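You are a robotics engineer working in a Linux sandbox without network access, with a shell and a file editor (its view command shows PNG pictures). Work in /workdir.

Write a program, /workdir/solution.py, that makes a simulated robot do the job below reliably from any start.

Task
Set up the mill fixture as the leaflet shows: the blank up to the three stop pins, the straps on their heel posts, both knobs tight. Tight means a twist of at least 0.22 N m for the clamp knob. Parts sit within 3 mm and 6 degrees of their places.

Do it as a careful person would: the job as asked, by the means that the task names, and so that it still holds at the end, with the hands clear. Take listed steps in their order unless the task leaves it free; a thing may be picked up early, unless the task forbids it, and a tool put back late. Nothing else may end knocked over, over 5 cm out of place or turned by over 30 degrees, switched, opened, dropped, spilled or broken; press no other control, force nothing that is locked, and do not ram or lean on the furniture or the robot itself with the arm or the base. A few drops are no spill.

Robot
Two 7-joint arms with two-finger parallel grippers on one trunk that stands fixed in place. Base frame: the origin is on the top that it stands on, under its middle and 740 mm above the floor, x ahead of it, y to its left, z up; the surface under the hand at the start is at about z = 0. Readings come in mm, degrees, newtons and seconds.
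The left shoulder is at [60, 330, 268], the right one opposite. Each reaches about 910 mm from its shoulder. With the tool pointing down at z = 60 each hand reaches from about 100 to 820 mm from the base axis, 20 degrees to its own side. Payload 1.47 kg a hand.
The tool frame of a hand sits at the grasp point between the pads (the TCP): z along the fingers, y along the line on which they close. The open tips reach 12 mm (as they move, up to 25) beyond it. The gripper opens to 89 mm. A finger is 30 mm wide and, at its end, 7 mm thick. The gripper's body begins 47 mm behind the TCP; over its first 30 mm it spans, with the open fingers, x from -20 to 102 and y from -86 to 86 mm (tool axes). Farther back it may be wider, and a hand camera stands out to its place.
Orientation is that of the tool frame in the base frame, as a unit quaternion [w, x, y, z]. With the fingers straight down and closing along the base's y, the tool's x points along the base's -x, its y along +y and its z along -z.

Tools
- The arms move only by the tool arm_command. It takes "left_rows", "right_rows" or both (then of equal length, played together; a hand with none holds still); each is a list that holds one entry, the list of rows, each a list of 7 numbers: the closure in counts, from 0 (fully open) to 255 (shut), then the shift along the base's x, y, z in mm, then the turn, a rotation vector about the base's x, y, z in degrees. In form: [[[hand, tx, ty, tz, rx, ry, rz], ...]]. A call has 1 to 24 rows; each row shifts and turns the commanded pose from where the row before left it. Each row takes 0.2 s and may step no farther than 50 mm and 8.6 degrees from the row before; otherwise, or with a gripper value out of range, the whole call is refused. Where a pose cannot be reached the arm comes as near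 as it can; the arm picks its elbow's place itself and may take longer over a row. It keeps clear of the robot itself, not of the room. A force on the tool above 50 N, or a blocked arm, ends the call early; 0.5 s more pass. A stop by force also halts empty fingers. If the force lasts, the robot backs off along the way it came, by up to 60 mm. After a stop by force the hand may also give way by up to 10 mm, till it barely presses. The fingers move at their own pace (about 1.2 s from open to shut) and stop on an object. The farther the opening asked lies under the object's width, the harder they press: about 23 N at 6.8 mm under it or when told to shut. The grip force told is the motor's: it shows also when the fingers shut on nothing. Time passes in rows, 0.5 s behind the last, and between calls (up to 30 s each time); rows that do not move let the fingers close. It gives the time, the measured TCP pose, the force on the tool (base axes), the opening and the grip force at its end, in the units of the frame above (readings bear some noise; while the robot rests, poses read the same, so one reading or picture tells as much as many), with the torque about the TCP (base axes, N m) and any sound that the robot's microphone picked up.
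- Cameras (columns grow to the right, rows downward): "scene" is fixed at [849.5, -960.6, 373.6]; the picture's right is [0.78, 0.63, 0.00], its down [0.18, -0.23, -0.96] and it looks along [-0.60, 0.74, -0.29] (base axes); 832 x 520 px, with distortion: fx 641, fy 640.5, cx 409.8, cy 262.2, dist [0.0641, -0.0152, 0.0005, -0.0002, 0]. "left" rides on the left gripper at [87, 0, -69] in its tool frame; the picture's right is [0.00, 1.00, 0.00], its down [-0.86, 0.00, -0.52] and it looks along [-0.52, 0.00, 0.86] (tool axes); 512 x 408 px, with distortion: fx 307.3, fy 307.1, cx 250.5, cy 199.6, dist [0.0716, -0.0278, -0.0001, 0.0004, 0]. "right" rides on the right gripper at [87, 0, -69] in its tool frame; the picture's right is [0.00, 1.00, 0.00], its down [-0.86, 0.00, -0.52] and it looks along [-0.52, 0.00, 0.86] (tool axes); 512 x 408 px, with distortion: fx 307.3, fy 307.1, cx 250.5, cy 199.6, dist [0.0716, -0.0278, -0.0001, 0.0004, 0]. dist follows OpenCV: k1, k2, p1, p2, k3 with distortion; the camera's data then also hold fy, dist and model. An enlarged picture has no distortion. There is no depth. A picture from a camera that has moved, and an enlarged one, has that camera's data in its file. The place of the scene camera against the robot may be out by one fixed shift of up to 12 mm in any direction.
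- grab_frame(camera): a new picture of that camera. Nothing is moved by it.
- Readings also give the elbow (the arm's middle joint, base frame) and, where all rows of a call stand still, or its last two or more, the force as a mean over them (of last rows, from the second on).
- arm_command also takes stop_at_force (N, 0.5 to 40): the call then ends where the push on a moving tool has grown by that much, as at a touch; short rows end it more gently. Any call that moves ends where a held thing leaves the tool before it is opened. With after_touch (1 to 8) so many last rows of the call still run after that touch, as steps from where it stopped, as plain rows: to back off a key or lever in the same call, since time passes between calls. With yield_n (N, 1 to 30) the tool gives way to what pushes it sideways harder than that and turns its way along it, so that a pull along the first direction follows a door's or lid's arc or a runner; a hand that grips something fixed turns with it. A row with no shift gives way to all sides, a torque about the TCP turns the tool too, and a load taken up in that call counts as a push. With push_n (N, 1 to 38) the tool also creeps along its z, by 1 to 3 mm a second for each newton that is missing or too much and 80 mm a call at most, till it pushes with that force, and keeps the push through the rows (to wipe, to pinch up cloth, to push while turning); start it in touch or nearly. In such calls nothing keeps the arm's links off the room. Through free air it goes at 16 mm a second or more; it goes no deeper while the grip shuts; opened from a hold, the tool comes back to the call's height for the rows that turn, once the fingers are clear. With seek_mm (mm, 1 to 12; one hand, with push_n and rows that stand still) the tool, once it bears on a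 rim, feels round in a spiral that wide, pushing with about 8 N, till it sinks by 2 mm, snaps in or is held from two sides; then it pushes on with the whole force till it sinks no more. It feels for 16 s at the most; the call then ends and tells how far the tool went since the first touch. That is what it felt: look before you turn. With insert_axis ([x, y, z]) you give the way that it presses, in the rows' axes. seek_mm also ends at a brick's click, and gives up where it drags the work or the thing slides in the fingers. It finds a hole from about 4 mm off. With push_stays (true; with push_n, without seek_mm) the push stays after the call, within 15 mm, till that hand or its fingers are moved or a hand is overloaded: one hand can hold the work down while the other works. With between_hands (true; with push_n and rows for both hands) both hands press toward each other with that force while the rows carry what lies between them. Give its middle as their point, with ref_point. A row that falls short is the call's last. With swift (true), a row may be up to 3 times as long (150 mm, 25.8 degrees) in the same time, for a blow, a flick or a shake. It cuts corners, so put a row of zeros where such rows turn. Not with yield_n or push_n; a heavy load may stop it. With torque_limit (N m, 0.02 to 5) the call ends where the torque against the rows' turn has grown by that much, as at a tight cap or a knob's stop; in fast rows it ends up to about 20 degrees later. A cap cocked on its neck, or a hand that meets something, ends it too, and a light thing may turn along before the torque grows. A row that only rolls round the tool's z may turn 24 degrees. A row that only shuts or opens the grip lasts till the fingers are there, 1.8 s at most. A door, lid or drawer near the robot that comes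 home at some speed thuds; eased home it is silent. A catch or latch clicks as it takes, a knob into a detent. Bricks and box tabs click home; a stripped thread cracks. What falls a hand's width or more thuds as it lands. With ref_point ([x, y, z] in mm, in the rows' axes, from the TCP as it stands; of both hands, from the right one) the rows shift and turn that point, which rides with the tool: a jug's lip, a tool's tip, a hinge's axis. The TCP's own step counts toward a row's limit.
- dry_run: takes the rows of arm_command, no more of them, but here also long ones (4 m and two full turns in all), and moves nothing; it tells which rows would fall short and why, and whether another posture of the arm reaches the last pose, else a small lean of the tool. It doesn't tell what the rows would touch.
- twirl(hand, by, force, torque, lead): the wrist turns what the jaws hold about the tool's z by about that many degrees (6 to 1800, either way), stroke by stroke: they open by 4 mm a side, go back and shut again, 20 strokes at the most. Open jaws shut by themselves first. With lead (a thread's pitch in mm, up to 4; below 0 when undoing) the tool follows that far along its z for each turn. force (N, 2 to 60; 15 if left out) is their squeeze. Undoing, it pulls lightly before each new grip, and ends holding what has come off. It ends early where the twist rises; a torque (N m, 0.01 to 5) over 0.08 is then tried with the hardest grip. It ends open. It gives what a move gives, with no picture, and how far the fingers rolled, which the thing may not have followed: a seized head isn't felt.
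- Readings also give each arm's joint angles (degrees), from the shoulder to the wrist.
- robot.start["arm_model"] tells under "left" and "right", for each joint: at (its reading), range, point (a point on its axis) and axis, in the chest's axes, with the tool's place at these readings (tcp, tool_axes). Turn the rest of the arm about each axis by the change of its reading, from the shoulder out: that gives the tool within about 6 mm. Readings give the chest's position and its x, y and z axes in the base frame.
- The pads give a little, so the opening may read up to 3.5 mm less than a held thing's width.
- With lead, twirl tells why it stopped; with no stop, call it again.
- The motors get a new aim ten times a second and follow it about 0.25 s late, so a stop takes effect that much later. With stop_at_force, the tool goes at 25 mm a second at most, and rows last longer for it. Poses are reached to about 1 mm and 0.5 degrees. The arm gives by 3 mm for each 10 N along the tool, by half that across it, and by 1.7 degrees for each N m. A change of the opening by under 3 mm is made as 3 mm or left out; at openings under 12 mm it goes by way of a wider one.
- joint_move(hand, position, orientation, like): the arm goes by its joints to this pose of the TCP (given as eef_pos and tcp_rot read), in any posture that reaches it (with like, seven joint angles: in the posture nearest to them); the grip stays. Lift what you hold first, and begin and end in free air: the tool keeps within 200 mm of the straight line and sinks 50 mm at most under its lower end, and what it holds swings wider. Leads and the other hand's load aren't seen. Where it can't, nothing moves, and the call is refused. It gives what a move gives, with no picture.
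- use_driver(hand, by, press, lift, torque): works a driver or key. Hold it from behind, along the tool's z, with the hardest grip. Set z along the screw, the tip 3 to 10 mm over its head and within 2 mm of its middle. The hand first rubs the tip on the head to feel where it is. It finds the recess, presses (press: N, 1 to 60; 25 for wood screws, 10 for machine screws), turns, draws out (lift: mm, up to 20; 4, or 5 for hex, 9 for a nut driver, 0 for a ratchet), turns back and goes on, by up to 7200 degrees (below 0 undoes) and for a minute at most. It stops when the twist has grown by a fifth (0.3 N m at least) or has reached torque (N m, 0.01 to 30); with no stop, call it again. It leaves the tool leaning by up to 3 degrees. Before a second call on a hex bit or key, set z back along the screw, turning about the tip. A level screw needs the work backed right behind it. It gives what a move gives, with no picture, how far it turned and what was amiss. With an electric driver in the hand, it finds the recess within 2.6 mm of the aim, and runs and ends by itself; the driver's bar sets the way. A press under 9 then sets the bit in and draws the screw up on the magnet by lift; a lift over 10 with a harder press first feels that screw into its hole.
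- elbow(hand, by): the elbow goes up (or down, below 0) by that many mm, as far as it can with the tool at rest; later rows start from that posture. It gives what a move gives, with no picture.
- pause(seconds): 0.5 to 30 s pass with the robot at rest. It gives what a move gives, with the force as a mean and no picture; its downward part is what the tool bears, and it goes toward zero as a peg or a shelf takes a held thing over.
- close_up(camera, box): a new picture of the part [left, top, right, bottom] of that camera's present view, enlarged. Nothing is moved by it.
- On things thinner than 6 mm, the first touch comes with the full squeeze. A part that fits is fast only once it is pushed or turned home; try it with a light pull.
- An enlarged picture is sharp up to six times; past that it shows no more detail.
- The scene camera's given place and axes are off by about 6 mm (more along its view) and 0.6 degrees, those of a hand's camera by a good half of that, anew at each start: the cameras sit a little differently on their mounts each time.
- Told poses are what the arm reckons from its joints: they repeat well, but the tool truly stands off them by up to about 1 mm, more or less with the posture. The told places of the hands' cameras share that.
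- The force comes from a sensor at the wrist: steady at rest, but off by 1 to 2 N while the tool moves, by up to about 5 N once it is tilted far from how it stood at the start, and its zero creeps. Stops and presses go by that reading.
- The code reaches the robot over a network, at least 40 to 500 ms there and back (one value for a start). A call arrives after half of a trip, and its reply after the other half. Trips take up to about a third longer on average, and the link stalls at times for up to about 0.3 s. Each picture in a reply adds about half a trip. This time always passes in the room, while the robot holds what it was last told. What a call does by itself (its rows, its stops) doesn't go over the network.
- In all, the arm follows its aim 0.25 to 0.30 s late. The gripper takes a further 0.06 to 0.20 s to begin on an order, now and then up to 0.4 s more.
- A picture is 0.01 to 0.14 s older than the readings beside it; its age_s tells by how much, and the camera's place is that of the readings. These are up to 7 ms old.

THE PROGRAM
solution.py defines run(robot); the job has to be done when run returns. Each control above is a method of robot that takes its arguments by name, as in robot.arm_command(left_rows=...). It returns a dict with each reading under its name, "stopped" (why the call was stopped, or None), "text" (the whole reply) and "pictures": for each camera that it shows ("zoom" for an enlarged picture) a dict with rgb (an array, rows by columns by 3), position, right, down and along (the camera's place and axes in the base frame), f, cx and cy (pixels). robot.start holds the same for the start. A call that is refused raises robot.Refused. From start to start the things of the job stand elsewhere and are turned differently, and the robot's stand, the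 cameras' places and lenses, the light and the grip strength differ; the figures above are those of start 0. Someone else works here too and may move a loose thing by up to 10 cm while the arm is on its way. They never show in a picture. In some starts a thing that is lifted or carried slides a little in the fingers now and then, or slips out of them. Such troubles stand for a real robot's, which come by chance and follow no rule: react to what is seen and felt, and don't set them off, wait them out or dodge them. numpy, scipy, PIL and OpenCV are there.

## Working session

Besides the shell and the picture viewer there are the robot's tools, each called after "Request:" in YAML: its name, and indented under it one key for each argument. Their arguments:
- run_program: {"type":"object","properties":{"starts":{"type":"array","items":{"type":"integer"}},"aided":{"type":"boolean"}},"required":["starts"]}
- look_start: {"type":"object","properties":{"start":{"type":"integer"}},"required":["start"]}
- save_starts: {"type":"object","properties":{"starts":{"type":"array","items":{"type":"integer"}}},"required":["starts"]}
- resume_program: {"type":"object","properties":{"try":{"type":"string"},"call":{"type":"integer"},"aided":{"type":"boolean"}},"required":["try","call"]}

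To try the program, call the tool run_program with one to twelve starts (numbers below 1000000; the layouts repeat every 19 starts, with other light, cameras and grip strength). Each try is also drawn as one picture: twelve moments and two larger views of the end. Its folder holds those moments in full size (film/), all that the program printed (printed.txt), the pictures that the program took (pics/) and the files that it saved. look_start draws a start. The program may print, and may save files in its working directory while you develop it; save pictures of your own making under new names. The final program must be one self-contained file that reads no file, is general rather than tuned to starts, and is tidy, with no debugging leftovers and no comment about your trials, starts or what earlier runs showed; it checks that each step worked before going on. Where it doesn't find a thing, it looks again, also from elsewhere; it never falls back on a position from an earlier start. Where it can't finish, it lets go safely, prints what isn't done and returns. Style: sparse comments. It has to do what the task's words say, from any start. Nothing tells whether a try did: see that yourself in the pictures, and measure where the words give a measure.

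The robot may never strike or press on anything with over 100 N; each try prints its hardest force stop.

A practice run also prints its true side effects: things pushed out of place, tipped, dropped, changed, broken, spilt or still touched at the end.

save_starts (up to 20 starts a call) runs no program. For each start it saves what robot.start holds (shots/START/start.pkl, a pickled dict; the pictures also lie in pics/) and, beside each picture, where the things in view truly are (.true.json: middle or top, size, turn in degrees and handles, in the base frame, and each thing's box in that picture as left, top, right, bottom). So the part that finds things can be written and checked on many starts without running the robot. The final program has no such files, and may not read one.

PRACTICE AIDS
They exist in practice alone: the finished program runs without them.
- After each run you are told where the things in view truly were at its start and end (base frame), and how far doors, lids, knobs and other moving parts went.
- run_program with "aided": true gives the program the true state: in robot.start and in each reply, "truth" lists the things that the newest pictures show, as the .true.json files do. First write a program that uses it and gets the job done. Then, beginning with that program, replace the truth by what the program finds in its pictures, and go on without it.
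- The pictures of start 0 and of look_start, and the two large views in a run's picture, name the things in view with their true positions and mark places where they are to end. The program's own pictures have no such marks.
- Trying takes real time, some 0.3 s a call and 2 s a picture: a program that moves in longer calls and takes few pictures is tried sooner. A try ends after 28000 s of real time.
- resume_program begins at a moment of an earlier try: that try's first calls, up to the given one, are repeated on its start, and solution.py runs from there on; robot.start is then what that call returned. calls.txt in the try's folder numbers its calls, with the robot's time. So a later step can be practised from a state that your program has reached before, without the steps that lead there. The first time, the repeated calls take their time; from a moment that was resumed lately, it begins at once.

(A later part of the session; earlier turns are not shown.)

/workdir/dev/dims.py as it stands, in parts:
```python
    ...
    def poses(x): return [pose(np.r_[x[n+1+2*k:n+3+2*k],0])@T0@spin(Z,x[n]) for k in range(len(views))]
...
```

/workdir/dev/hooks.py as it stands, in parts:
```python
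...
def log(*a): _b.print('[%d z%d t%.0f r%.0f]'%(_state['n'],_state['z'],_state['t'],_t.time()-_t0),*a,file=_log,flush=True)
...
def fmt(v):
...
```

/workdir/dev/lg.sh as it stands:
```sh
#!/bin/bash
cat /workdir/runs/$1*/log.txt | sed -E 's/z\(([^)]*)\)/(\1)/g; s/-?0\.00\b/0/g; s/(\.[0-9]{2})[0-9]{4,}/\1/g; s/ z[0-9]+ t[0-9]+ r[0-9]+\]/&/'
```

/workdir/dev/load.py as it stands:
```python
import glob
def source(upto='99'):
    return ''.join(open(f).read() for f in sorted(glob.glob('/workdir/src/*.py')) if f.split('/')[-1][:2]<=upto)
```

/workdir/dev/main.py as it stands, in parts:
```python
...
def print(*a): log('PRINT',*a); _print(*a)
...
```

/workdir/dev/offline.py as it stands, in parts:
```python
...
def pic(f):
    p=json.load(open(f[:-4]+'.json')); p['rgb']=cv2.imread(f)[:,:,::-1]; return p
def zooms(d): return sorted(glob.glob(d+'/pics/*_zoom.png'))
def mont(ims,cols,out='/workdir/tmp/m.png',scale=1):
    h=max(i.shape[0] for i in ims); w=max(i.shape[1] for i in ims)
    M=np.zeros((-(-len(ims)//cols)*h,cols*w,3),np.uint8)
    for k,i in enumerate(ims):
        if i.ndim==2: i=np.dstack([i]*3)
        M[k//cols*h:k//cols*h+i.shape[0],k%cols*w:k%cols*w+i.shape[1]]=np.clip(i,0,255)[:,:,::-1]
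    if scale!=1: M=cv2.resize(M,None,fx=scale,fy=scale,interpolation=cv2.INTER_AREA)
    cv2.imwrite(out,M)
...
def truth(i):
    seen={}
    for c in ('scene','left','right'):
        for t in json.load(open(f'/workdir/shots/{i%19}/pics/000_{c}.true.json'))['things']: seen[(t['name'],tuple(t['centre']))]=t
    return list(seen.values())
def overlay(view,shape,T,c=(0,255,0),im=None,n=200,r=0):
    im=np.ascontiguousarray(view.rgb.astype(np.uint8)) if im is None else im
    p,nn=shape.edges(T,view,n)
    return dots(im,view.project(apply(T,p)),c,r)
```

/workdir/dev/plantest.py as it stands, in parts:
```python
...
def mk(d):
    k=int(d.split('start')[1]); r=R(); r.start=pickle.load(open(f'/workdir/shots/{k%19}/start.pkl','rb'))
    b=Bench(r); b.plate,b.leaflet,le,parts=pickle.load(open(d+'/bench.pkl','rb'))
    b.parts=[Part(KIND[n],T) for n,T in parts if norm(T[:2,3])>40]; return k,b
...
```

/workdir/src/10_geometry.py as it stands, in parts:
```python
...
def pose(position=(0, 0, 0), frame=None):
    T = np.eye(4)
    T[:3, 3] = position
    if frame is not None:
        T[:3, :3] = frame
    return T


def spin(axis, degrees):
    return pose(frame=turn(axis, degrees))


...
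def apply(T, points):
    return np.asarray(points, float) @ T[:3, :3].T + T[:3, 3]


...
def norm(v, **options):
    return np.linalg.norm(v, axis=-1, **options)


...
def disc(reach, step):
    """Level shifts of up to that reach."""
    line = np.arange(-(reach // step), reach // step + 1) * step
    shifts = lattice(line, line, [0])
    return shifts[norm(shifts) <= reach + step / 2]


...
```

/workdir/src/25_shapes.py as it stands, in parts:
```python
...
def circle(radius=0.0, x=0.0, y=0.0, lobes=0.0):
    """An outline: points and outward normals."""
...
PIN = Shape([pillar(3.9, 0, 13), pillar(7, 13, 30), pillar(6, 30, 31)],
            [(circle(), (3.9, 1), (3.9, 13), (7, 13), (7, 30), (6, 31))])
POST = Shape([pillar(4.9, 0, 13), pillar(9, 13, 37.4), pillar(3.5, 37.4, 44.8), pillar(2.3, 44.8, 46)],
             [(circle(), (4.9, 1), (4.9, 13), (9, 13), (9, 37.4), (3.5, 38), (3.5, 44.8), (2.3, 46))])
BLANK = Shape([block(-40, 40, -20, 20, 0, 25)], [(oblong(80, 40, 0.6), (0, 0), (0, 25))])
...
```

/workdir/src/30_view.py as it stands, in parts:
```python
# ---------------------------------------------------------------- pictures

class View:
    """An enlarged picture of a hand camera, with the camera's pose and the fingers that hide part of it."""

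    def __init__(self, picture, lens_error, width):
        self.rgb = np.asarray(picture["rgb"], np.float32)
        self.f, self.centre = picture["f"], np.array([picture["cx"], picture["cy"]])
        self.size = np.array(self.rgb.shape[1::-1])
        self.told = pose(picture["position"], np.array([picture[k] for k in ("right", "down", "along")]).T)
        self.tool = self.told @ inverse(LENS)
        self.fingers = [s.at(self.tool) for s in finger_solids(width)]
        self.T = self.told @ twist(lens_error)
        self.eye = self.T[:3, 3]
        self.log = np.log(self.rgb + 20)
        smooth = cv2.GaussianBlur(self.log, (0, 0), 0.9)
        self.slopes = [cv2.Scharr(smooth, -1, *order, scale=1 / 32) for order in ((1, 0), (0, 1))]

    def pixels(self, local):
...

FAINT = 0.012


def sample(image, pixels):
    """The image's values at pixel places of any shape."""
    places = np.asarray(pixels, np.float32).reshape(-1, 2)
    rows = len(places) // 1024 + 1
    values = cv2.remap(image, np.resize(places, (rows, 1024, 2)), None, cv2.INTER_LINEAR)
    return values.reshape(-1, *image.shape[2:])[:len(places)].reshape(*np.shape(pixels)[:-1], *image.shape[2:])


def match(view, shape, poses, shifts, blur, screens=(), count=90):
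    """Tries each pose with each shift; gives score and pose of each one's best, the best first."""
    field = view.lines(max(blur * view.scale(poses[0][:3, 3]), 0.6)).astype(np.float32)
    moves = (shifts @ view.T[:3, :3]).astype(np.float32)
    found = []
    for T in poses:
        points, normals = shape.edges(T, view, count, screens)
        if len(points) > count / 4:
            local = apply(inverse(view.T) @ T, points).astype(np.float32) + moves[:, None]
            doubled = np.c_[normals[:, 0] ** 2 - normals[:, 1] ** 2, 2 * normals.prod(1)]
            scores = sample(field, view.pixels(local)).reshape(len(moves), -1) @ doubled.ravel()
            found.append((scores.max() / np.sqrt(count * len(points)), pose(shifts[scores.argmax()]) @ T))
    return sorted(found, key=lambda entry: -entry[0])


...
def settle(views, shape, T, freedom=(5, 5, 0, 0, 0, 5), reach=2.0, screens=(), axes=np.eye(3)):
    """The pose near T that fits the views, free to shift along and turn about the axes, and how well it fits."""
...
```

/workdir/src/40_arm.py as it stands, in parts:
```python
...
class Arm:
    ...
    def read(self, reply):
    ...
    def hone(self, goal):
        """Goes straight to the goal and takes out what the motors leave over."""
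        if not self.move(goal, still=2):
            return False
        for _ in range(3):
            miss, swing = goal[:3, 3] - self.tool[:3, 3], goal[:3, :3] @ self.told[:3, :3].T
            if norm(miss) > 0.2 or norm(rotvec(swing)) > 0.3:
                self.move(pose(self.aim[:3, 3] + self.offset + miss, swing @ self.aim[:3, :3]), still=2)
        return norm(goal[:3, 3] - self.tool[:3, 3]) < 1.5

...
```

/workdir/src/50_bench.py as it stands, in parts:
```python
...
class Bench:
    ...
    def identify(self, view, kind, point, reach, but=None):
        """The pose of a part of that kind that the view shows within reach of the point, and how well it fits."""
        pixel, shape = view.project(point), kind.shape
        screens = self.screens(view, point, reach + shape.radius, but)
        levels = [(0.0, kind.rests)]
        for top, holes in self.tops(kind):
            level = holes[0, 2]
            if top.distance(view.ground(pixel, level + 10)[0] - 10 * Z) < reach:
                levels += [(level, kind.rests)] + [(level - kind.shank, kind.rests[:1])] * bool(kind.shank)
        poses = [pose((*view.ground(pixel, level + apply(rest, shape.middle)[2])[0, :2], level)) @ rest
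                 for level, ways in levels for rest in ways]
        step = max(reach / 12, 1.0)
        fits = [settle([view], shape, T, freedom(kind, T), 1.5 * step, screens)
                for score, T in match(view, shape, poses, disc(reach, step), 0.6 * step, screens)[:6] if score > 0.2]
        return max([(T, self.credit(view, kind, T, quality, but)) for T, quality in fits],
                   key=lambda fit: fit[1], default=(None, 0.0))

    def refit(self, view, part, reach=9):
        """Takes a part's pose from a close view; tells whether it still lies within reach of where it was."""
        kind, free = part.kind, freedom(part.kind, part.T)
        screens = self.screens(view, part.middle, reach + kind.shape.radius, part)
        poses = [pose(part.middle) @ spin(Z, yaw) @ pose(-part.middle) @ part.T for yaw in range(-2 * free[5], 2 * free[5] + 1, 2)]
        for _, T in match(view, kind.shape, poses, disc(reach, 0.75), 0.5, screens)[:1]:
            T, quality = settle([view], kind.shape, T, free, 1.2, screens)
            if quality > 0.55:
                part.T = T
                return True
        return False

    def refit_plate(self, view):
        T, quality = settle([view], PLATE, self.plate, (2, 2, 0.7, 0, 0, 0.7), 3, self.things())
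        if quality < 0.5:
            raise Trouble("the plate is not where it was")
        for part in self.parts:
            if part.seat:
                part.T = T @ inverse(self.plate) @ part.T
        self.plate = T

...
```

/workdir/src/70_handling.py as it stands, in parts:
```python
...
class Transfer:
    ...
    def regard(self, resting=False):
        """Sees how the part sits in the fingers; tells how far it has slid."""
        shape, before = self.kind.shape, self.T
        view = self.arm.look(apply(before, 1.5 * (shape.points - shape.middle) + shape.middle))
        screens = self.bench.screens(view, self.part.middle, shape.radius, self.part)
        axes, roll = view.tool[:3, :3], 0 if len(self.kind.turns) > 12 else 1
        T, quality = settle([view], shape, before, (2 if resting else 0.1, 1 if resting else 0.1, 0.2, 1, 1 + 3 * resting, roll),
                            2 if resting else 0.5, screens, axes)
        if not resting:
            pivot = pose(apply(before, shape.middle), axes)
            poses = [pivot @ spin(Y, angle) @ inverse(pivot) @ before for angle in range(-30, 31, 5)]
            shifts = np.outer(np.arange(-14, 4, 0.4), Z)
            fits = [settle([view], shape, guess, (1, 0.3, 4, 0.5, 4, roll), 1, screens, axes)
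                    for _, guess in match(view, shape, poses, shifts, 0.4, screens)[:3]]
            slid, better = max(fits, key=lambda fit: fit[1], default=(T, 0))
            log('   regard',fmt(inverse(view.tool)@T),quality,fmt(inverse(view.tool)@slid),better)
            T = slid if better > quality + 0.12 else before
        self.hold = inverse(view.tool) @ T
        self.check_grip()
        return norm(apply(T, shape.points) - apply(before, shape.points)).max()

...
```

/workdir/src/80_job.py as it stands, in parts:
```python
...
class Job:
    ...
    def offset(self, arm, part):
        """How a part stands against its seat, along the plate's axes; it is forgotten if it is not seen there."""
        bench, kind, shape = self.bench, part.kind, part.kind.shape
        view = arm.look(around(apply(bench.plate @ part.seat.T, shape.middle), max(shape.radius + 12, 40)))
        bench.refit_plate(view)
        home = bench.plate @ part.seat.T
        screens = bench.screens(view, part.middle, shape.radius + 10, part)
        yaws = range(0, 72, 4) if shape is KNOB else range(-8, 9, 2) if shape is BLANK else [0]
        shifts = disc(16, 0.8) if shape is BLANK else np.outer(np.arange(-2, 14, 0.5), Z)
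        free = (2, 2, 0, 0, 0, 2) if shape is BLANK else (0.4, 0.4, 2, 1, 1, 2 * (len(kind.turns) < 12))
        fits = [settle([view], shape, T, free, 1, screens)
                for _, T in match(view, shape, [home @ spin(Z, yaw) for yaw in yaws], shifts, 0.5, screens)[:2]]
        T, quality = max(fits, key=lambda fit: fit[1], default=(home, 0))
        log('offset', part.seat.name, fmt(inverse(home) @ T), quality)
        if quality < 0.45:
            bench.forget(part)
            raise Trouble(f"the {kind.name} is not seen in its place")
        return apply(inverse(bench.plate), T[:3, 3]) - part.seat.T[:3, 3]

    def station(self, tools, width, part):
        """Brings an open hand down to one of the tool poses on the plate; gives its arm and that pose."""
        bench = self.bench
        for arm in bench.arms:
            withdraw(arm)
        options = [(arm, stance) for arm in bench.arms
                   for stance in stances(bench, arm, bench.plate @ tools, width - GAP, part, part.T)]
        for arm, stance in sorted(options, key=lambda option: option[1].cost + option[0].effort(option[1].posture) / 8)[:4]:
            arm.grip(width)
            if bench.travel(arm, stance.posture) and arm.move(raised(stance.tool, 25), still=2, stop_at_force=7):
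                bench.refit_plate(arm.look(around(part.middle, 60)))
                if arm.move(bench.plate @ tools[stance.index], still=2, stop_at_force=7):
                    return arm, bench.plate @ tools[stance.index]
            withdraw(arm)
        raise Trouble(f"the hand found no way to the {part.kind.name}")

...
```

View /workdir/tmp/m.png

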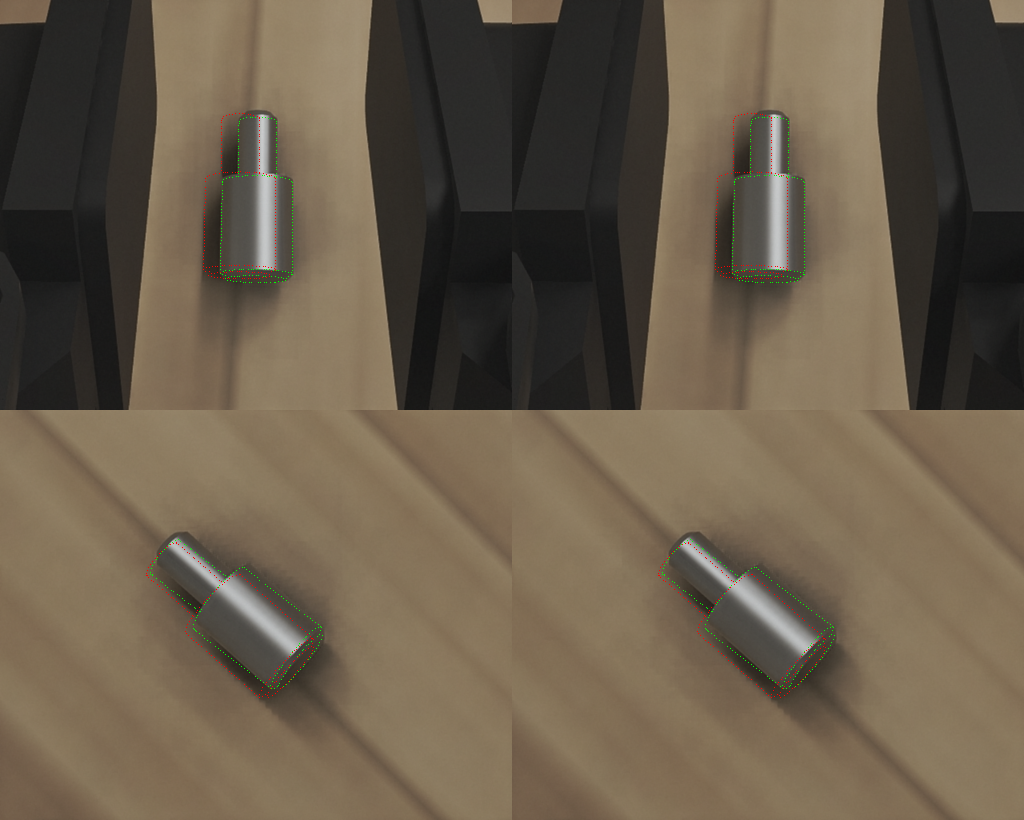

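```bash
cd /workdir; python3 - <<'E'
s=open('src/30_view.py').read()
s=s.replace('''        self.log = np.log(self.rgb + 20)
        smooth = cv2.GaussianBlur(self.log, (0, 0), 0.9)
        self.slopes = [cv2.Scharr(smooth, -1, *order, scale=1 / 32) for order in ((1, 0), (0, 1))]
''','''        smooth = cv2.GaussianBlur(np.log(self.rgb + 20), (0, 0), 0.9)
        slopes = np.array([cv2.Scharr(smooth, -1, *order, scale=1 / 32) for order in ((1, 0), (0, 1))])
        soft = np.array([cv2.GaussianBlur(slope, (0, 0), 3) for slope in slopes])
        ramp = (slopes * soft).sum((0, 3)) / ((slopes ** 2).sum((0, 3)) + 1e-9)
        self.slopes = slopes * np.clip(SHARP * (1 - ramp), 0, 1)[..., None]
''').replace("FAINT = 0.012\n","FAINT = 0.012\nSHARP = 2.0\n")
s=s.replace('''    """Tries each pose with each shift; gives score and pose of each one's best, the best first."""''','''    """Tries each pose with each shift; gives score and pose of the likely ones, the best first."""''')
s=s.replace('''            found.append((scores.max() / np.sqrt(count * len(points)), pose(shifts[scores.argmax()]) @ T))
''','''            for _ in range(3):
                best = shifts[scores.argmax()]
                found.append((scores.max() / np.sqrt(count * len(points)), pose(best) @ T))
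                scores[norm(shifts - best) < 3 * blur] = 0
''')
open('src/30_view.py','w').write(s)
s=open('src/25_shapes.py').read()
s=s.replace("[(circle(), (3.9, 1), (3.9, 13)","[(circle(), (2.7, 0), (3.9, 1.2), (3.9, 13)").replace("[(circle(), (4.9, 1), (4.9, 13)","[(circle(), (3.7, 0), (4.9, 1.2), (4.9, 13)")
open('src/25_shapes.py','w').write(s)
E
cd tmp; cat > /tmp/b.py <<'E'
src=open('/workdir/dev/plantest.py').read().split('for d in')[0]; exec(src)
k,b=mk('/workdir/runs/008_start7'); z=zooms('/workdir/runs/017_start7')
T0=pose((247.1,-92.2,7))@spin(Z,48.6)@spin(Y,90)
ims=[]
for n,w in ((21,23),(23,23)):
    p=pic(z[n-1])
    for SHARP in (1e3,2.0,1.2):
        v=View(p,b.arms[0].lens_error,w)
        mid=apply(T0,PIN.middle)
        f=match(v,PIN,[pose(mid)@spin(Z,y)@pose(-mid)@T0 for y in range(-8,9,2)],disc(9,.75),.5)
        fits=[settle([v],PIN,t,(3,3,0,0,0,4),1.2) for s,t in f[:5]]
        print(n,SHARP,[(round(float(s),2),round(float(q),2)) for (s,t),(T,q) in zip(f,fits)],fmt(max(fits,key=lambda x:x[1])[0]))
        g=np.sqrt((v.slopes**2).sum(0).mean(2)); im=np.dstack([255*g**2/(g**2+FAINT**2)]*3).astype(np.uint8)
        ims.append(overlay(v,PIN,max(fits,key=lambda x:x[1])[0],(255,0,0),im.copy(),60)[60:360,100:400])
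mont(ims,3)
E
python3 /tmp/b.py
```

```text
21 1000.0 [(0.33, 0.39), (0.29, 0.4), (0.28, 0.39), (0.27, 0.58), (0.26, 0.59)] <245.7 -91.6 7.0 y47.9 z(0.67 0.74 0.00)>
21 2.0 [(0.28, 0.57), (0.28, 0.37), (0.28, 0.57), (0.26, 0.37), (0.24, 0.37)] <245.7 -91.6 7.0 y47.9 z(0.67 0.74 0.00)>
21 1.2 [(0.27, 0.53), (0.26, 0.53), (0.24, 0.33), (0.22, 0.33), (0.2, 0.53)] <245.7 -91.6 7.0 y48.0 z(0.67 0.74 0.00)>
23 1000.0 [(0.26, 0.44), (0.26, 0.44), (0.24, 0.44), (0.24, 0.44), (0.23, 0.44)] <245.9 -91.5 7.0 y47.0 z(0.68 0.73 0.00)>
23 2.0 [(0.2, 0.55), (0.2, 0.55), (0.19, 0.39), (0.19, 0.39), (0.19, 0.39)] <244.5 -90.2 7.0 y47.8 z(0.67 0.74 0.00)>
23 1.2 [(0.19, 0.49), (0.18, 0.49), (0.17, 0.34), (0.16, 0.34), (0.15, 0.34)] <244.5 -90.2 7.0 y47.9 z(0.67 0.74 0.00)>
```

View /workdir/tmp/m.png

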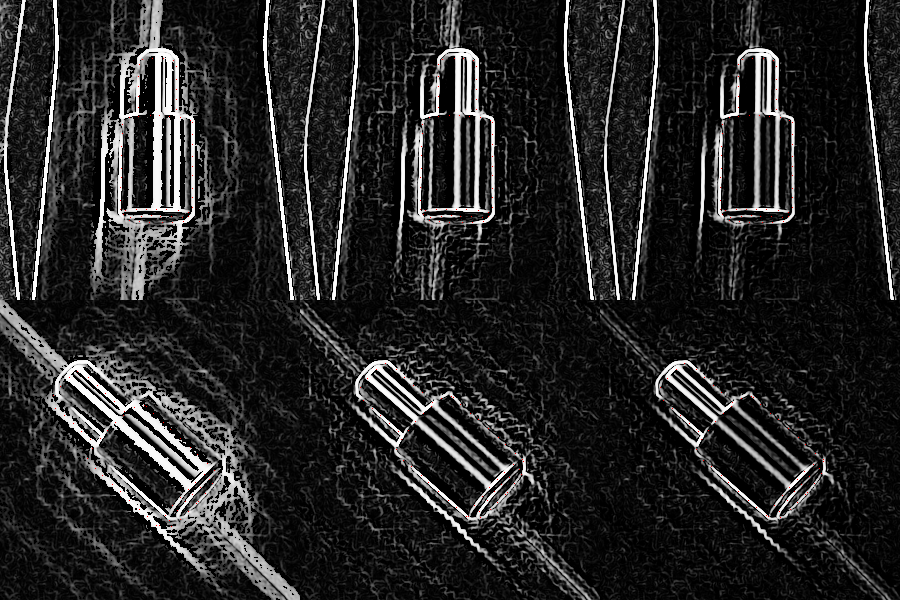

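```bash
cd /workdir/tmp; cat > ../dev/idtest.py <<'E'
src=open('/workdir/dev/plantest.py').read().split('for d in')[0]; exec(src)
import re
SHARP=float(sys.argv[1])
T_,F_=[],[]; P=[]
for d in sorted(glob.glob('/workdir/runs/009_*')):
    k,b=mk(d); z=zooms(d); allp=b.parts; tr=truth(k)
    v=View(pic(z[0]),np.zeros(6),OPEN)
    sc=match(v,PLATE,[b.plate],disc(16,4),2.5,count=120); sl=match(v,SHEET,[b.leaflet@LEAN],disc(20,5),4,count=120)
    P.append((k,round(sc[0][0],2),round(settle([v],PLATE,sc[0][1],(5,5,3,.3,.3,5),4)[1],2),sl and round(sl[0][0],2),sl and round(settle([v],SHEET,sl[0][1],(10,10,3,.3,.3,2),8)[1],2)))
    side=0
    for l in open(d+'/log.txt'):
        m=re.match(r'\[\d+ z(\d+).*identify View (\w+) \[([^\]]*)\] ([\d.]+)',l)
        if not m: continue
        p=pic(z[int(m[1])-1]); kind=KIND[m[2]]; pt=np.array(m[3].split(),float)
        side=open(d+'/calls.txt') and (0 if 'left' in json.dumps({a:b_ for a,b_ in p.items() if a!='rgb'}) else 1)
        v=View(p,b.arms[side].lens_error,OPEN)
        b.parts=[q for q in allp if q.kind.shape is RACK and kind.shape is not RACK]
        T,q=b.identify(v,kind,pt,float(m[4]))
        if T is None: continue
        ok=any(kind.name in t['name'] and ('rack' in t['name'])==(kind.name=='rack') and norm(np.array(t['centre'][:2])-apply(T,kind.shape.middle)[:2])<7 for t in tr)
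        (T_ if ok else F_).append((round(float(q),2),kind.name,k,int(m[1])))
print(SHARP,[tuple(float(x) if x!=[] else 0 for x in p) for p in P]); print(len(T_),sorted(T_)[:8]); print(len(F_),sorted(F_)[-8:])
E
sed -i 's/\[:6\] if score > 0.2\]/[:8] if score > 0.1]/' ../src/50_bench.py; cat $(ls ../runs/009_start1/pics/*zoom.json | head -1) | head -c 600; echo; (python3 ../dev/idtest.py 1000 > /tmp/o1 2>&1 &  python3 ../dev/idtest.py 2 > /tmp/o2 2>&1; wait); cat /tmp/o1 /tmp/o2
```

```text
{"position": [328.6, 59.9, 553.8], "right": [0.0022, -1.0, -0.0008], "down": [-1.0, -0.0022, 0.0035], "along": [-0.0035, 0.0008, -1.0], "f": 316.1, "cx": 250.9, "cy": 200.4, "age_s": 0.098}
Traceback (most recent call last):
  File "/workdir/tmp/../dev/idtest.py", line 22, in <module>
    print(SHARP,[tuple(float(x) if x!=[] else 0 for x in p) for p in P]); print(len(T_),sorted(T_)[:8]); print(len(F_),sorted(F_)[-8:])
                 ~~~~~^^^^^^^^^^^^^^^^^^^^^^^^^^^^^^^^^^^^^
  File "/workdir/tmp/../dev/idtest.py", line 22, in <genexpr>
    print(SHARP,[tuple(float(x) if x!=[] else 0 for x in p) for p in P]); print(len(T_),sorted(T_)[:8]); print(len(F_),sorted(F_)[-8:])
                                   ^^^^^
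ValueError: The truth value of an empty array is ambiguous. Use `array.size > 0` to check that an array is not empty.
Traceback (most recent call last):
  File "/workdir/tmp/../dev/idtest.py", line 22, in <module>
    print(SHARP,[tuple(float(x) if x!=[] else 0 for x in p) for p in P]); print(len(T_),sorted(T_)[:8]); print(len(F_),sorted(F_)[-8:])
                 ~~~~~^^^^^^^^^^^^^^^^^^^^^^^^^^^^^^^^^^^^^
  File "/workdir/tmp/../dev/idtest.py", line 22, in <genexpr>
    print(SHARP,[tuple(float(x) if x!=[] else 0 for x in p) for p in P]); print(len(T_),sorted(T_)[:8]); print(len(F_),sorted(F_)[-8:])
                                   ^^^^^
ValueError: The truth value of an empty array is ambiguous. Use `array.size > 0` to check that an array is not empty.
```

```bash
cd /workdir/tmp; sed -i 's/tuple(float(x) if x!=\[\] else 0 for x in p)/tuple(0 if isinstance(x,list) else float(x) for x in p)/; s/v=View(p,b.arms\[side\].lens_error,OPEN)/v=View(p,np.zeros(6),OPEN)/' ../dev/idtest.py; time (python3 ../dev/idtest.py 1000 > /tmp/o1 2>&1 &  python3 ../dev/idtest.py 2 > /tmp/o2 2>&1; wait); cat /tmp/o1 /tmp/o2
```

```text
1000.0 [(1.0, 0.68, 0.84, 0.57, 0.97), (10.0, 0.73, 0.9, 0.47, 0.97), (2.0, 0.71, 0.85, 0.48, 0.95), (3.0, 0.82, 0.87, 0.52, 0.98), (4.0, 0.68, 0.81, 0.55, 0.97), (5.0, 0.75, 0.86, 0.41, 0.98), (6.0, 0.69, 0.89, 0.5, 0.96), (8.0, 0.8, 0.82, 0.5, 0.97), (9.0, 0.83, 0.84, 0.47, 0.93)]
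102 [(0.47, 'strap', 1, 25), (0.48, 'post', 1, 68), (0.53, 'rack', 9, 23), (0.55, 'knob', 1, 23), (0.63, 'pin', 4, 49), (0.66, 'pin', 1, 70), (0.66, 'pin', 6, 37), (0.67, 'pin', 3, 43)]
148 [(0.47, 'strap', 6, 25), (0.47, 'strap', 6, 26), (0.47, 'strap', 8, 38), (0.55, 'strap', 5, 25), (0.66, 'knob', 2, 23), (0.73, 'knob', 10, 23), (0.81, 'pin', 10, 36), (0.94, 'rack', 3, 47)]
2.0 [(1.0, 0.67, 0.84, 0.55, 0.97), (10.0, 0.72, 0.91, 0.47, 0.97), (2.0, 0.71, 0.85, 0.48, 0.95), (3.0, 0.81, 0.88, 0.51, 0.98), (4.0, 0.68, 0.81, 0.54, 0.97), (5.0, 0.75, 0.87, 0.41, 0.98), (6.0, 0.69, 0.89, 0.47, 0.96), (8.0, 0.8, 0.83, 0.5, 0.97), (9.0, 0.82, 0.84, 0.46, 0.95)]
102 [(0.46, 'strap', 1, 25), (0.49, 'post', 1, 68), (0.53, 'rack', 9, 23), (0.55, 'knob', 1, 23), (0.59, 'pin', 1, 70), (0.63, 'pin', 4, 49), (0.65, 'pin', 3, 43), (0.66, 'pin', 8, 54)]
146 [(0.46, 'strap', 8, 38), (0.47, 'strap', 6, 25), (0.47, 'strap', 6, 26), (0.49, 'strap', 5, 25), (0.65, 'knob', 2, 23), (0.74, 'knob', 10, 23), (0.81, 'pin', 10, 36), (0.94, 'rack', 3, 47)]
real	2m34.721s
user	4m58.906s
sys	0m2.426s
```

```bash
cd /workdir; python3 - <<'E'
s=open('src/50_bench.py').read()
a=s.index("        for _, T in match(view, kind.shape, poses, disc(reach, 0.75)"); b=s.index("    def refit_plate")
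s=s[:a]+'''        T, quality = locate(view, kind.shape, poses, disc(reach, 0.75), free, screens)
        log('   locate', quality)
        if quality > 0.45:
            part.T = T
        return quality > 0.45

'''+s[b:]
open('src/50_bench.py','w').write(s)
s=open('src/30_view.py').read()
s=s.rstrip('\n')+'''


def locate(view, shape, poses, shifts, freedom, screens=(), axes=np.eye(3)):
    """The best fit among the poses and shifts in a close view, and its quality."""
    fits = [settle([view], shape, T, freedom, 1.2, screens, axes) for _, T in match(view, shape, poses, shifts, 0.5, screens)[:6]]
    return max(fits, key=lambda fit: fit[1], default=(poses[0], 0.0))


'''
s=s.replace("np.clip(SHARP * (1 - ramp), 0, 1)","np.clip(2 - 2 * ramp, 0, 1)").replace("SHARP = 2.0\n","")
s=s.replace("FAINT = 0.012\n\n\ndef sample","def sample").replace("# ---------------------------------------------------------------- pictures\n\n","# ---------------------------------------------------------------- pictures\n\nFAINT = 0.012\n\n\n")
open('src/30_view.py','w').write(s)
s=open('src/70_handling.py').read()
a=s.index("            fits = [settle([view], shape, guess"); b=s.index("            log('   regard'")
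s=s[:a]+"            slid, better = locate(view, shape, poses, shifts, (1, 0.3, 4, 0.5, 4, roll), screens, axes)\n"+s[b:]
open('src/70_handling.py','w').write(s)
s=open('src/80_job.py').read()
a=s.index("        fits = [settle([view], shape, T, free"); b=s.index("        log('offset'")
s=s[:a]+"        T, quality = locate(view, shape, [home @ spin(Z, yaw) for yaw in yaws], shifts, free, screens)\n"+s[b:]
s=s.replace("bench.plate @ tools, width - GAP, part","bench.plate @ tools, width, part")
open('src/80_job.py','w').write(s)
E
python3 -c "
exec(open('/workdir/dev/offline.py').read())"
```

```text
(no output)
```

Request:
run_program:
  starts: [5,7]

```text
start 5: the program ran to its end; ended at 4828 s after 2711 calls; force stops 5, the hardest at 120 N; side effects: none; picture: runs/018_start5/film.png
truly, at the start (base frame, mm): stop pin middle [241.0, -67.0, 16.0], turned 172.0 degrees; stop pin middle [421.0, -4.0, 16.0], turned 160.0 degrees; stop pin middle [188.0, -103.0, 16.0], turned 115.0 degrees; heel post middle [537.0, -103.0, 23.0], turned -53.0 degrees; heel post middle [311.0, 88.0, 23.0], turned -161.0 degrees; aluminium blank middle [359.0, -359.0, 13.0], turned 85.0 degrees; strap clamp middle [643.0, -289.0, 5.0], turned -119.0 degrees; strap clamp middle [606.0, -201.0, 5.0], turned -28.0 degrees; height puck middle [462.0, -72.0, 19.0], turned -30.0 degrees; clamp knob middle [412.0, -100.0, 12.0], turned 115.0 degrees; clamp knob middle [508.0, -519.0, 12.0], turned 40.0 degrees; fixture leaflet middle [625.0, -4.0, 133.0], turned -46.0 degrees; pin rack middle [267.0, -1.0, 11.0], turned -45.0 degrees
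truly, at the end (base frame, mm): stop pin middle [420.0, -185.0, 23.0], turned 112.0 degrees; stop pin middle [451.0, -217.0, 23.0], turned 135.0 degrees; heel post middle [480.0, -285.0, 30.0], turned -7.0 degrees; heel post middle [352.0, -156.0, 30.0], turned -86.0 degrees; aluminium blank middle [417.0, -221.0, 33.0], turned 135.0 degrees; strap clamp middle [370.0, -173.0, 50.0], turned 135.0 degrees; strap clamp middle [463.0, -268.0, 50.0], turned -45.0 degrees; height puck middle [411.0, -276.0, 23.0], turned -179.0 degrees; clamp knob middle [371.0, -174.0, 66.0], turned 82.0 degrees; clamp knob middle [461.0, -265.0, 66.0], turned 86.0 degrees; pin rack middle [267.0, -1.0, 11.0], turned -45.0 degrees; reel of wire middle [232.0, 472.0, 22.0], turned -35.0 degrees
blank: the blank is not up to the pins
height puck: the puck is not seen in its place
height puck: no puck was found within reach
height puck: no puck was found within reach
height puck: no puck was found within reach
height puck: no puck was found within reach
height puck: no puck was found within reach
height puck: no puck was found within reach
height puck: no puck was found within reach
height puck: no puck was found within reach
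height puck: no puck was found within reach
gave up on the height puck
Not done: height puck

start 7: the program ran to its end; ended at 442 s after 314 calls; force stops 0; side effects: none; picture: runs/018_start7/film.png
truly, at the start (base frame, mm): stop pin middle [317.0, 285.0, 16.0], turned 93.0 degrees; stop pin middle [464.0, 362.0, 16.0], turned -142.0 degrees; stop pin middle [561.0, 239.0, 7.0], turned 49.0 degrees; heel post middle [583.0, 442.0, 23.0], turned 15.0 degrees; heel post middle [681.0, 386.0, 9.0], turned -135.0 degrees; aluminium blank middle [718.0, 577.0, 13.0], turned -37.0 degrees; strap clamp middle [294.0, 34.0, 5.0], turned -111.0 degrees; strap clamp middle [233.0, 275.0, 5.0], turned 83.0 degrees; height puck middle [711.0, 436.0, 19.0], turned 13.0 degrees; clamp knob middle [191.0, 42.0, 12.0], turned -103.0 degrees; clamp knob middle [163.0, -26.0, 12.0], turned -56.0 degrees; fixture leaflet middle [534.0, -23.0, 133.0], turned -129.0 degrees
truly, at the end (base frame, mm): stop pin middle [449.0, 254.0, 23.0], turned -26.0 degrees; stop pin middle [451.0, 217.0, 23.0], turned 45.0 degrees; stop pin middle [420.0, 186.0, 23.0], turned 0.0 degrees; heel post middle [480.0, 285.0, 30.0], turned 50.0 degrees; heel post middle [351.0, 156.0, 30.0], turned -134.0 degrees; aluminium blank middle [416.0, 220.0, 33.0], turned 45.0 degrees; strap clamp middle [233.0, 275.0, 5.0], turned 83.0 degrees; height puck middle [711.0, 436.0, 19.0], turned 13.0 degrees; clamp knob middle [191.0, 42.0, 12.0], turned -103.0 degrees; clamp knob middle [163.0, -26.0, 12.0], turned -56.0 degrees; fixture leaflet middle [534.0, -23.0, 133.0], turned -129.0 degrees
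strap 2: something is in the way to the strap
strap 2: something is in the way to the strap
strap 2: something is in the way to the strap
strap 2: something is in the way to the strap
strap 2: something is in the way to the strap
strap 2: something is in the way to the strap
strap 2: something is in the way to the strap
strap 2: something is in the way to the strap
strap 2: something is in the way to the strap
strap 2: something is in the way to the strap
gave up on the strap 2
Not done: strap 2, knob 1, knob 2, height puck
```

```bash
cd /workdir; dev/lg.sh 018_start5 | grep -v -E "regard|identify|locate|refit|take|touch|fill|press|feel|sank|text" | tail -n +13 | cut -c1-230 | head -64
```

```text
[39 z9 t64 r58] offset stop pin 1 <0.0 -0.0 0.3 y-0.0 (0.01 0 1.00)> 0.78
[72 z16 t116 r105] offset stop pin 2 <-0.3 -0.5 -0.1 y-0.0 (0.01 0.01 1.00)> 0.81
[110 z23 t179 r163] offset stop pin 3 <-0.7 0.2 -0.2 y0.0 (0.01 0 1.00)> 0.78
[151 z30 t248 r226] pushed <-5.1 18.9 44.5 y-0.0 (0 0 -1.00)> [ 1.5 -3.8 -0.1]
[153 z31 t250 r228] offset blank <2.4 0.6 0.0 y0.0 (0 0 1.00)> 0.87
[153 z31 t250 r228] PRINT blank: the blank is not up to the pins
[162 z32 t268 r245] pushed <-3.9 19.1 44.2 y-0.3 (0 -0.01 -1.00)> [ 1.8 -4.4  0.2]
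[164 z33 t270 r247] offset blank <0.7 0.6 0.0 y0.1 (0 0 1.00)> 0.88
[195 z40 t320 r293] offset heel post 1 <0.2 0.3 0.3 y0.0 (-0.01 0 1.00)> 0.77
[225 z47 t369 r337] offset heel post 2 <0.2 0.2 0.3 y-0.0 (0.01 0 1.00)> 0.72
[253 z54 t414 r388] offset strap 1 <-0.1 -0.9 -0.4 y0.2 (-0.01 -0.01 1.00)> 0.86
[283 z61 t459 r439] offset strap 2 <0.4 0.1 -0.7 y-0.4 (0.02 0 1.00)> 0.87
[321 z69 t514 r485] offset knob 1 <0.1 0.2 7.4 y63.9 (0.01 0 1.00)> 0.74
[321 z69 t514 r485] knob at [0.1 0.2 7.4]
[321 z69 t514 r485] stroke -150 300.0
[329 z69 t538 r501] <64.0 0.9 90.7 y-96.1 (0 0 -1.00)> [  7.3   1.4   1.8 140.7  -0.2  38.1 150. ]
[337 z69 t564 r520] <63.2 0.5 89.9 y-96.2 (0 0 -1.00)> [  7.    1.3   2.1 141.    0.1  37.8 150. ]
[345 z69 t589 r542] <62.6 0.4 90.5 y-95.8 (0 0 -1.00)> [  6.2   1.    3.  141.2  -0.1  37.6 150. ]
[353 z69 t615 r563] <63.1 0.4 90.6 y-95.7 (0 0.01 -1.00)> [  5.4   1.    3.6 141.5   0.3  37.1 149.2]
[361 z69 t640 r582] <64.1 -0.3 90.9 y-96.3 (0 0.01 -1.00)> [  5.4   0.9   3.5 141.3   0.   37.5 150. ]
[369 z69 t666 r605] <64.7 0.2 91.3 y-95.7 (0 -0.01 -1.00)> [  5.4   1.3   3.5 140.6  -0.2  38.4 149.5]
[377 z69 t691 r628] <63.3 0.2 90.4 y-96.8 (0 -0.01 -1.00)> [  5.7   1.3   3.4 140.8  -0.6  38.1 151.2]
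[385 z69 t720 r661]   stopped twirl the twist at the wrist rose to the torque asked for
[385 z69 t720 r661] <64.5 -1.4 91.0 y-174.9 (0 0 -1.00)> [   2.5    1.1    6.3  141.    -0.3   38.  -131.2]
[386 z70 t720 r662] offset knob 1 <0.2 0.3 0.2 y58.9 (-0.01 0 1.00)> 0.74
[423 z78 t774 r712] offset knob 2 <0.2 0.3 7.6 y63.3 (0.01 0 1.00)> 0.73
[423 z78 t774 r712] knob at [0.2 0.3 7.6]
[423 z78 t774 r712] stroke -150 300.0
[431 z78 t799 r731] <-64.9 -0.6 89.8 y-78.9 (0 0 -1.00)> [  4.9 -10.1  22.4 152.8   6.2  36.8 145.7]
[439 z78 t824 r751] <-65.3 -0.6 89.9 y-82.8 (0.01 0 -1.00)> [  1.4 -10.8  26.1 153.3   7.6  36.3 148.5]
[447 z78 t850 r771] <-64.7 0.4 90.2 y-85.1 (0 0 -1.00)> [  0.  -10.3  27.3 152.6   7.9  37.1 150.4]
[455 z78 t875 r791] <-63.9 0.2 90.0 y-84.8 (0 0 -1.00)> [ -1.4 -10.7  28.6 152.9   8.7  36.6 149.3]
[463 z78 t901 r814] <-63.1 0.4 90.8 y-85.4 (0 0 -1.00)> [ -1.3 -10.5  28.5 152.5   8.2  37.2 150.3]
[477 z78 t932 r843] <-63.8 0.4 90.7 y-84.7 (0 0 -1.00)> [ -1.9 -10.5  29.2 152.4   8.4  37.3 149.6]
[485 z78 t966 r885]   stopped twirl the twist at the wrist rose to the torque asked for
[485 z78 t966 r885] <-63.8 0.9 89.5 y-34.4 (0 0 -1.00)> [  4.1  -9.9  22.9 152.7   6.6  36.4 100.5]
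[486 z79 t966 r886] offset knob 2 <0.3 -0.0 0.4 y55.3 (0.01 0 1.00)> 0.72
[516 z86 t1015 r933] offset height puck <-0.3 -0.9 -0.9 y-0.0 (0.01 0.02 1.00)> 0.21
[516 z86 t1015 r933] PRINT height puck: the puck is not seen in its place
[608 z108 t1190 r1085] REFUSED joint_move it found no way there; nothing moved [-86. 260. 328.] [ 92.  24.   2.  74.  28.  81. -90.] from [[0, -50, 0, 120, 0, 110, 0], [49, 18, 47, 93, 32, 97, -81]]
[609 z108 t1190 r1085] REFUSED joint_move it found no way there; nothing moved [-89. 188. 320.] [ 71.  21.  24.  84.  30.  89. -85.] from [[0, -50, 0, 120, 0, 110, 0], [49, 18, 47, 93, 32, 97, -81]]
[610 z108 t1190 r1085] REFUSED joint_move it found no way there; nothing moved [-94. 149. 326.] [ 60.  19.  36.  89.  31.  93. -83.] from [[0, -50, 0, 120, 0, 110, 0], [49, 18, 47, 93, 32, 97, -81]]
[615 z108 t1199 r1092]   stopped joint_move stopped (left hand): the force on the tool passed its limit at 74 N (the readings are from after the stop)
[726 z139 t1407 r1271] REFUSED joint_move it found no way there; nothing moved [-120.  321.  208.] [ 89. -63.  28. 164.  46. 115. -74.] from [[54, -62, 15, 167, 17, 80, -25], [-43, -33, 3, 147, -16, 88, 143]]
[728 z139 t1409 r1272] REFUSED joint_move it found no way there; nothing moved [-120.  321.  208.] [ 89. -63.  28. 164.  46. 115. -74.] from [[72, -62, 21, 166, 31, 97, -49], [-43, -33, 3, 147, -16, 88, 143]]
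[730 z139 t1410 r1273] REFUSED joint_move it found no way there; nothing moved [-120.  321.  208.] [ 89. -63.  28. 164.  46. 115. -74.] from [[81, -62, 24, 165, 38, 105, -61], [-43, -33, 3, 147, -16, 88, 143]]
[748 z144 t1438 r1295] search (puck) [ 410.1 -276.9   27.7] -> None
[748 z144 t1438 r1295] PRINT height puck: no puck was found within reach
[790 z154 t1517 r1357]   stopped joint_move stopped (right hand): the arm was blocked
[831 z164 t1592 r1418]   stopped joint_move stopped (left hand): the arm was blocked (arm near the robot's body)
[840 z165 t1607 r1428] REFUSED joint_move it found no way there; nothing moved [ -86. -260.  328.] [ 92.  24.   2.  74.  28.  81. -90.] from [[65, 18, -2, 91, 12, 79, -69], [0, -50, 0, 120, 0, 110, 0]]
[841 z165 t1607 r1429] REFUSED joint_move it found no way there; nothing moved [  96. -240.  282.] [ 79.  21.  -0.  83.  20.  80. -80.] from [[65, 18, -2, 91, 12, 79, -69], [0, -50, 0, 120, 0, 110, 0]]
[843 z165 t1608 r1429] REFUSED joint_move it found no way there; nothing moved [  96. -240.  282.] [ 79.  21.  -0.  83.  20.  80. -80.] from [[68, 19, 4, 87, 14, 80, -73], [0, -50, 0, 120, 0, 110, 0]]
[852 z166 t1621 r1439] REFUSED joint_move it found no way there; nothing moved [-86. 260. 328.] [ 92.  24.   2.  74.  28.  81. -90.] from [[29, -50, 0, 120, 0, 110, -1], [83, -17, 1, 110, 26, 93, -100]]
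[854 z166 t1622 r1440] REFUSED joint_move it found no way there; nothing moved [-86. 260. 328.] [ 92.  24.   2.  74.  28.  81. -90.] from [[29, -50, 0, 120, 0, 110, -1], [84, 4, 5, 92, 26, 87, -95]]
[855 z166 t1622 r1440] REFUSED joint_move it found no way there; nothing moved [-60. 211. 358.] [ 88.  14.   3.  83.  27.  84. -93.] from [[29, -50, 0, 120, 0, 110, -1], [84, 4, 5, 92, 26, 87, -95]]
[858 z166 t1624 r1441] REFUSED joint_move it found no way there; nothing moved [-86. 260. 328.] [ 92.  24.   2.  74.  28.  81. -90.] from [[29, -50, 0, 120, 0, 110, -1], [85, 13, 7, 84, 26, 84, -92]]
[860 z166 t1624 r1443] REFUSED joint_move it found no way there; nothing moved [-38. 290. 556.] [ 10. -79.  -8.  96.  24. 136.  -4.] from [[29, -50, 0, 120, 0, 110, -1], [85, 13, 7, 84, 26, 84, -92]]
[861 z166 t1624 r1444] REFUSED joint_move it found no way there; nothing moved [111. 275. 528.] [ 20. -64.  -4. 108.  12. 123.  -2.] from [[29, -50, 0, 120, 0, 110, -1], [85, 13, 7, 84, 26, 84, -92]]
[863 z166 t1627 r1445] REFUSED joint_move it found no way there; nothing moved [111. 275. 528.] [ 20. -64.  -4. 108.  12. 123.  -2.] from [[24, -57, -2, 114, 6, 116, -2], [85, 13, 7, 84, 26, 84, -92]]
[947 z184 t1778 r1561] REFUSED joint_move it found no way there; nothing moved [  81. -488.  626.] [164. -77.  25.  85.  -3. 117.  82.] from [[0, -50, 0, 120, 0, 110, 0], [-114, -39, -8, 84, -58, 150, 161]]
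[949 z184 t1783 r1564] REFUSED joint_move it found no way there; nothing moved [  81. -488.  626.] [164. -77.  25.  85.  -3. 117.  82.] from [[0, -50, 0, 120, 0, 110, 0], [62, -50, 16, 80, -43, 151, 150]]
[951 z184 t1785 r1565] REFUSED joint_move it found no way there; nothing moved [  81. -488.  626.] [164. -77.  25.  85.  -3. 117.  82.] from [[0, -50, 0, 120, 0, 110, 0], [127, -58, 26, 81, -28, 140, 129]]
[980 z190 t1834 r1601] REFUSED joint_move it found no way there; nothing moved [260. 346. 228.] [ 71.  29.   1.  88.  13.  37. -27.] from [[-88, -50, -1, 120, -1, 110, 1], [48, 14, 3, 86, 9, 37, -8]]
```

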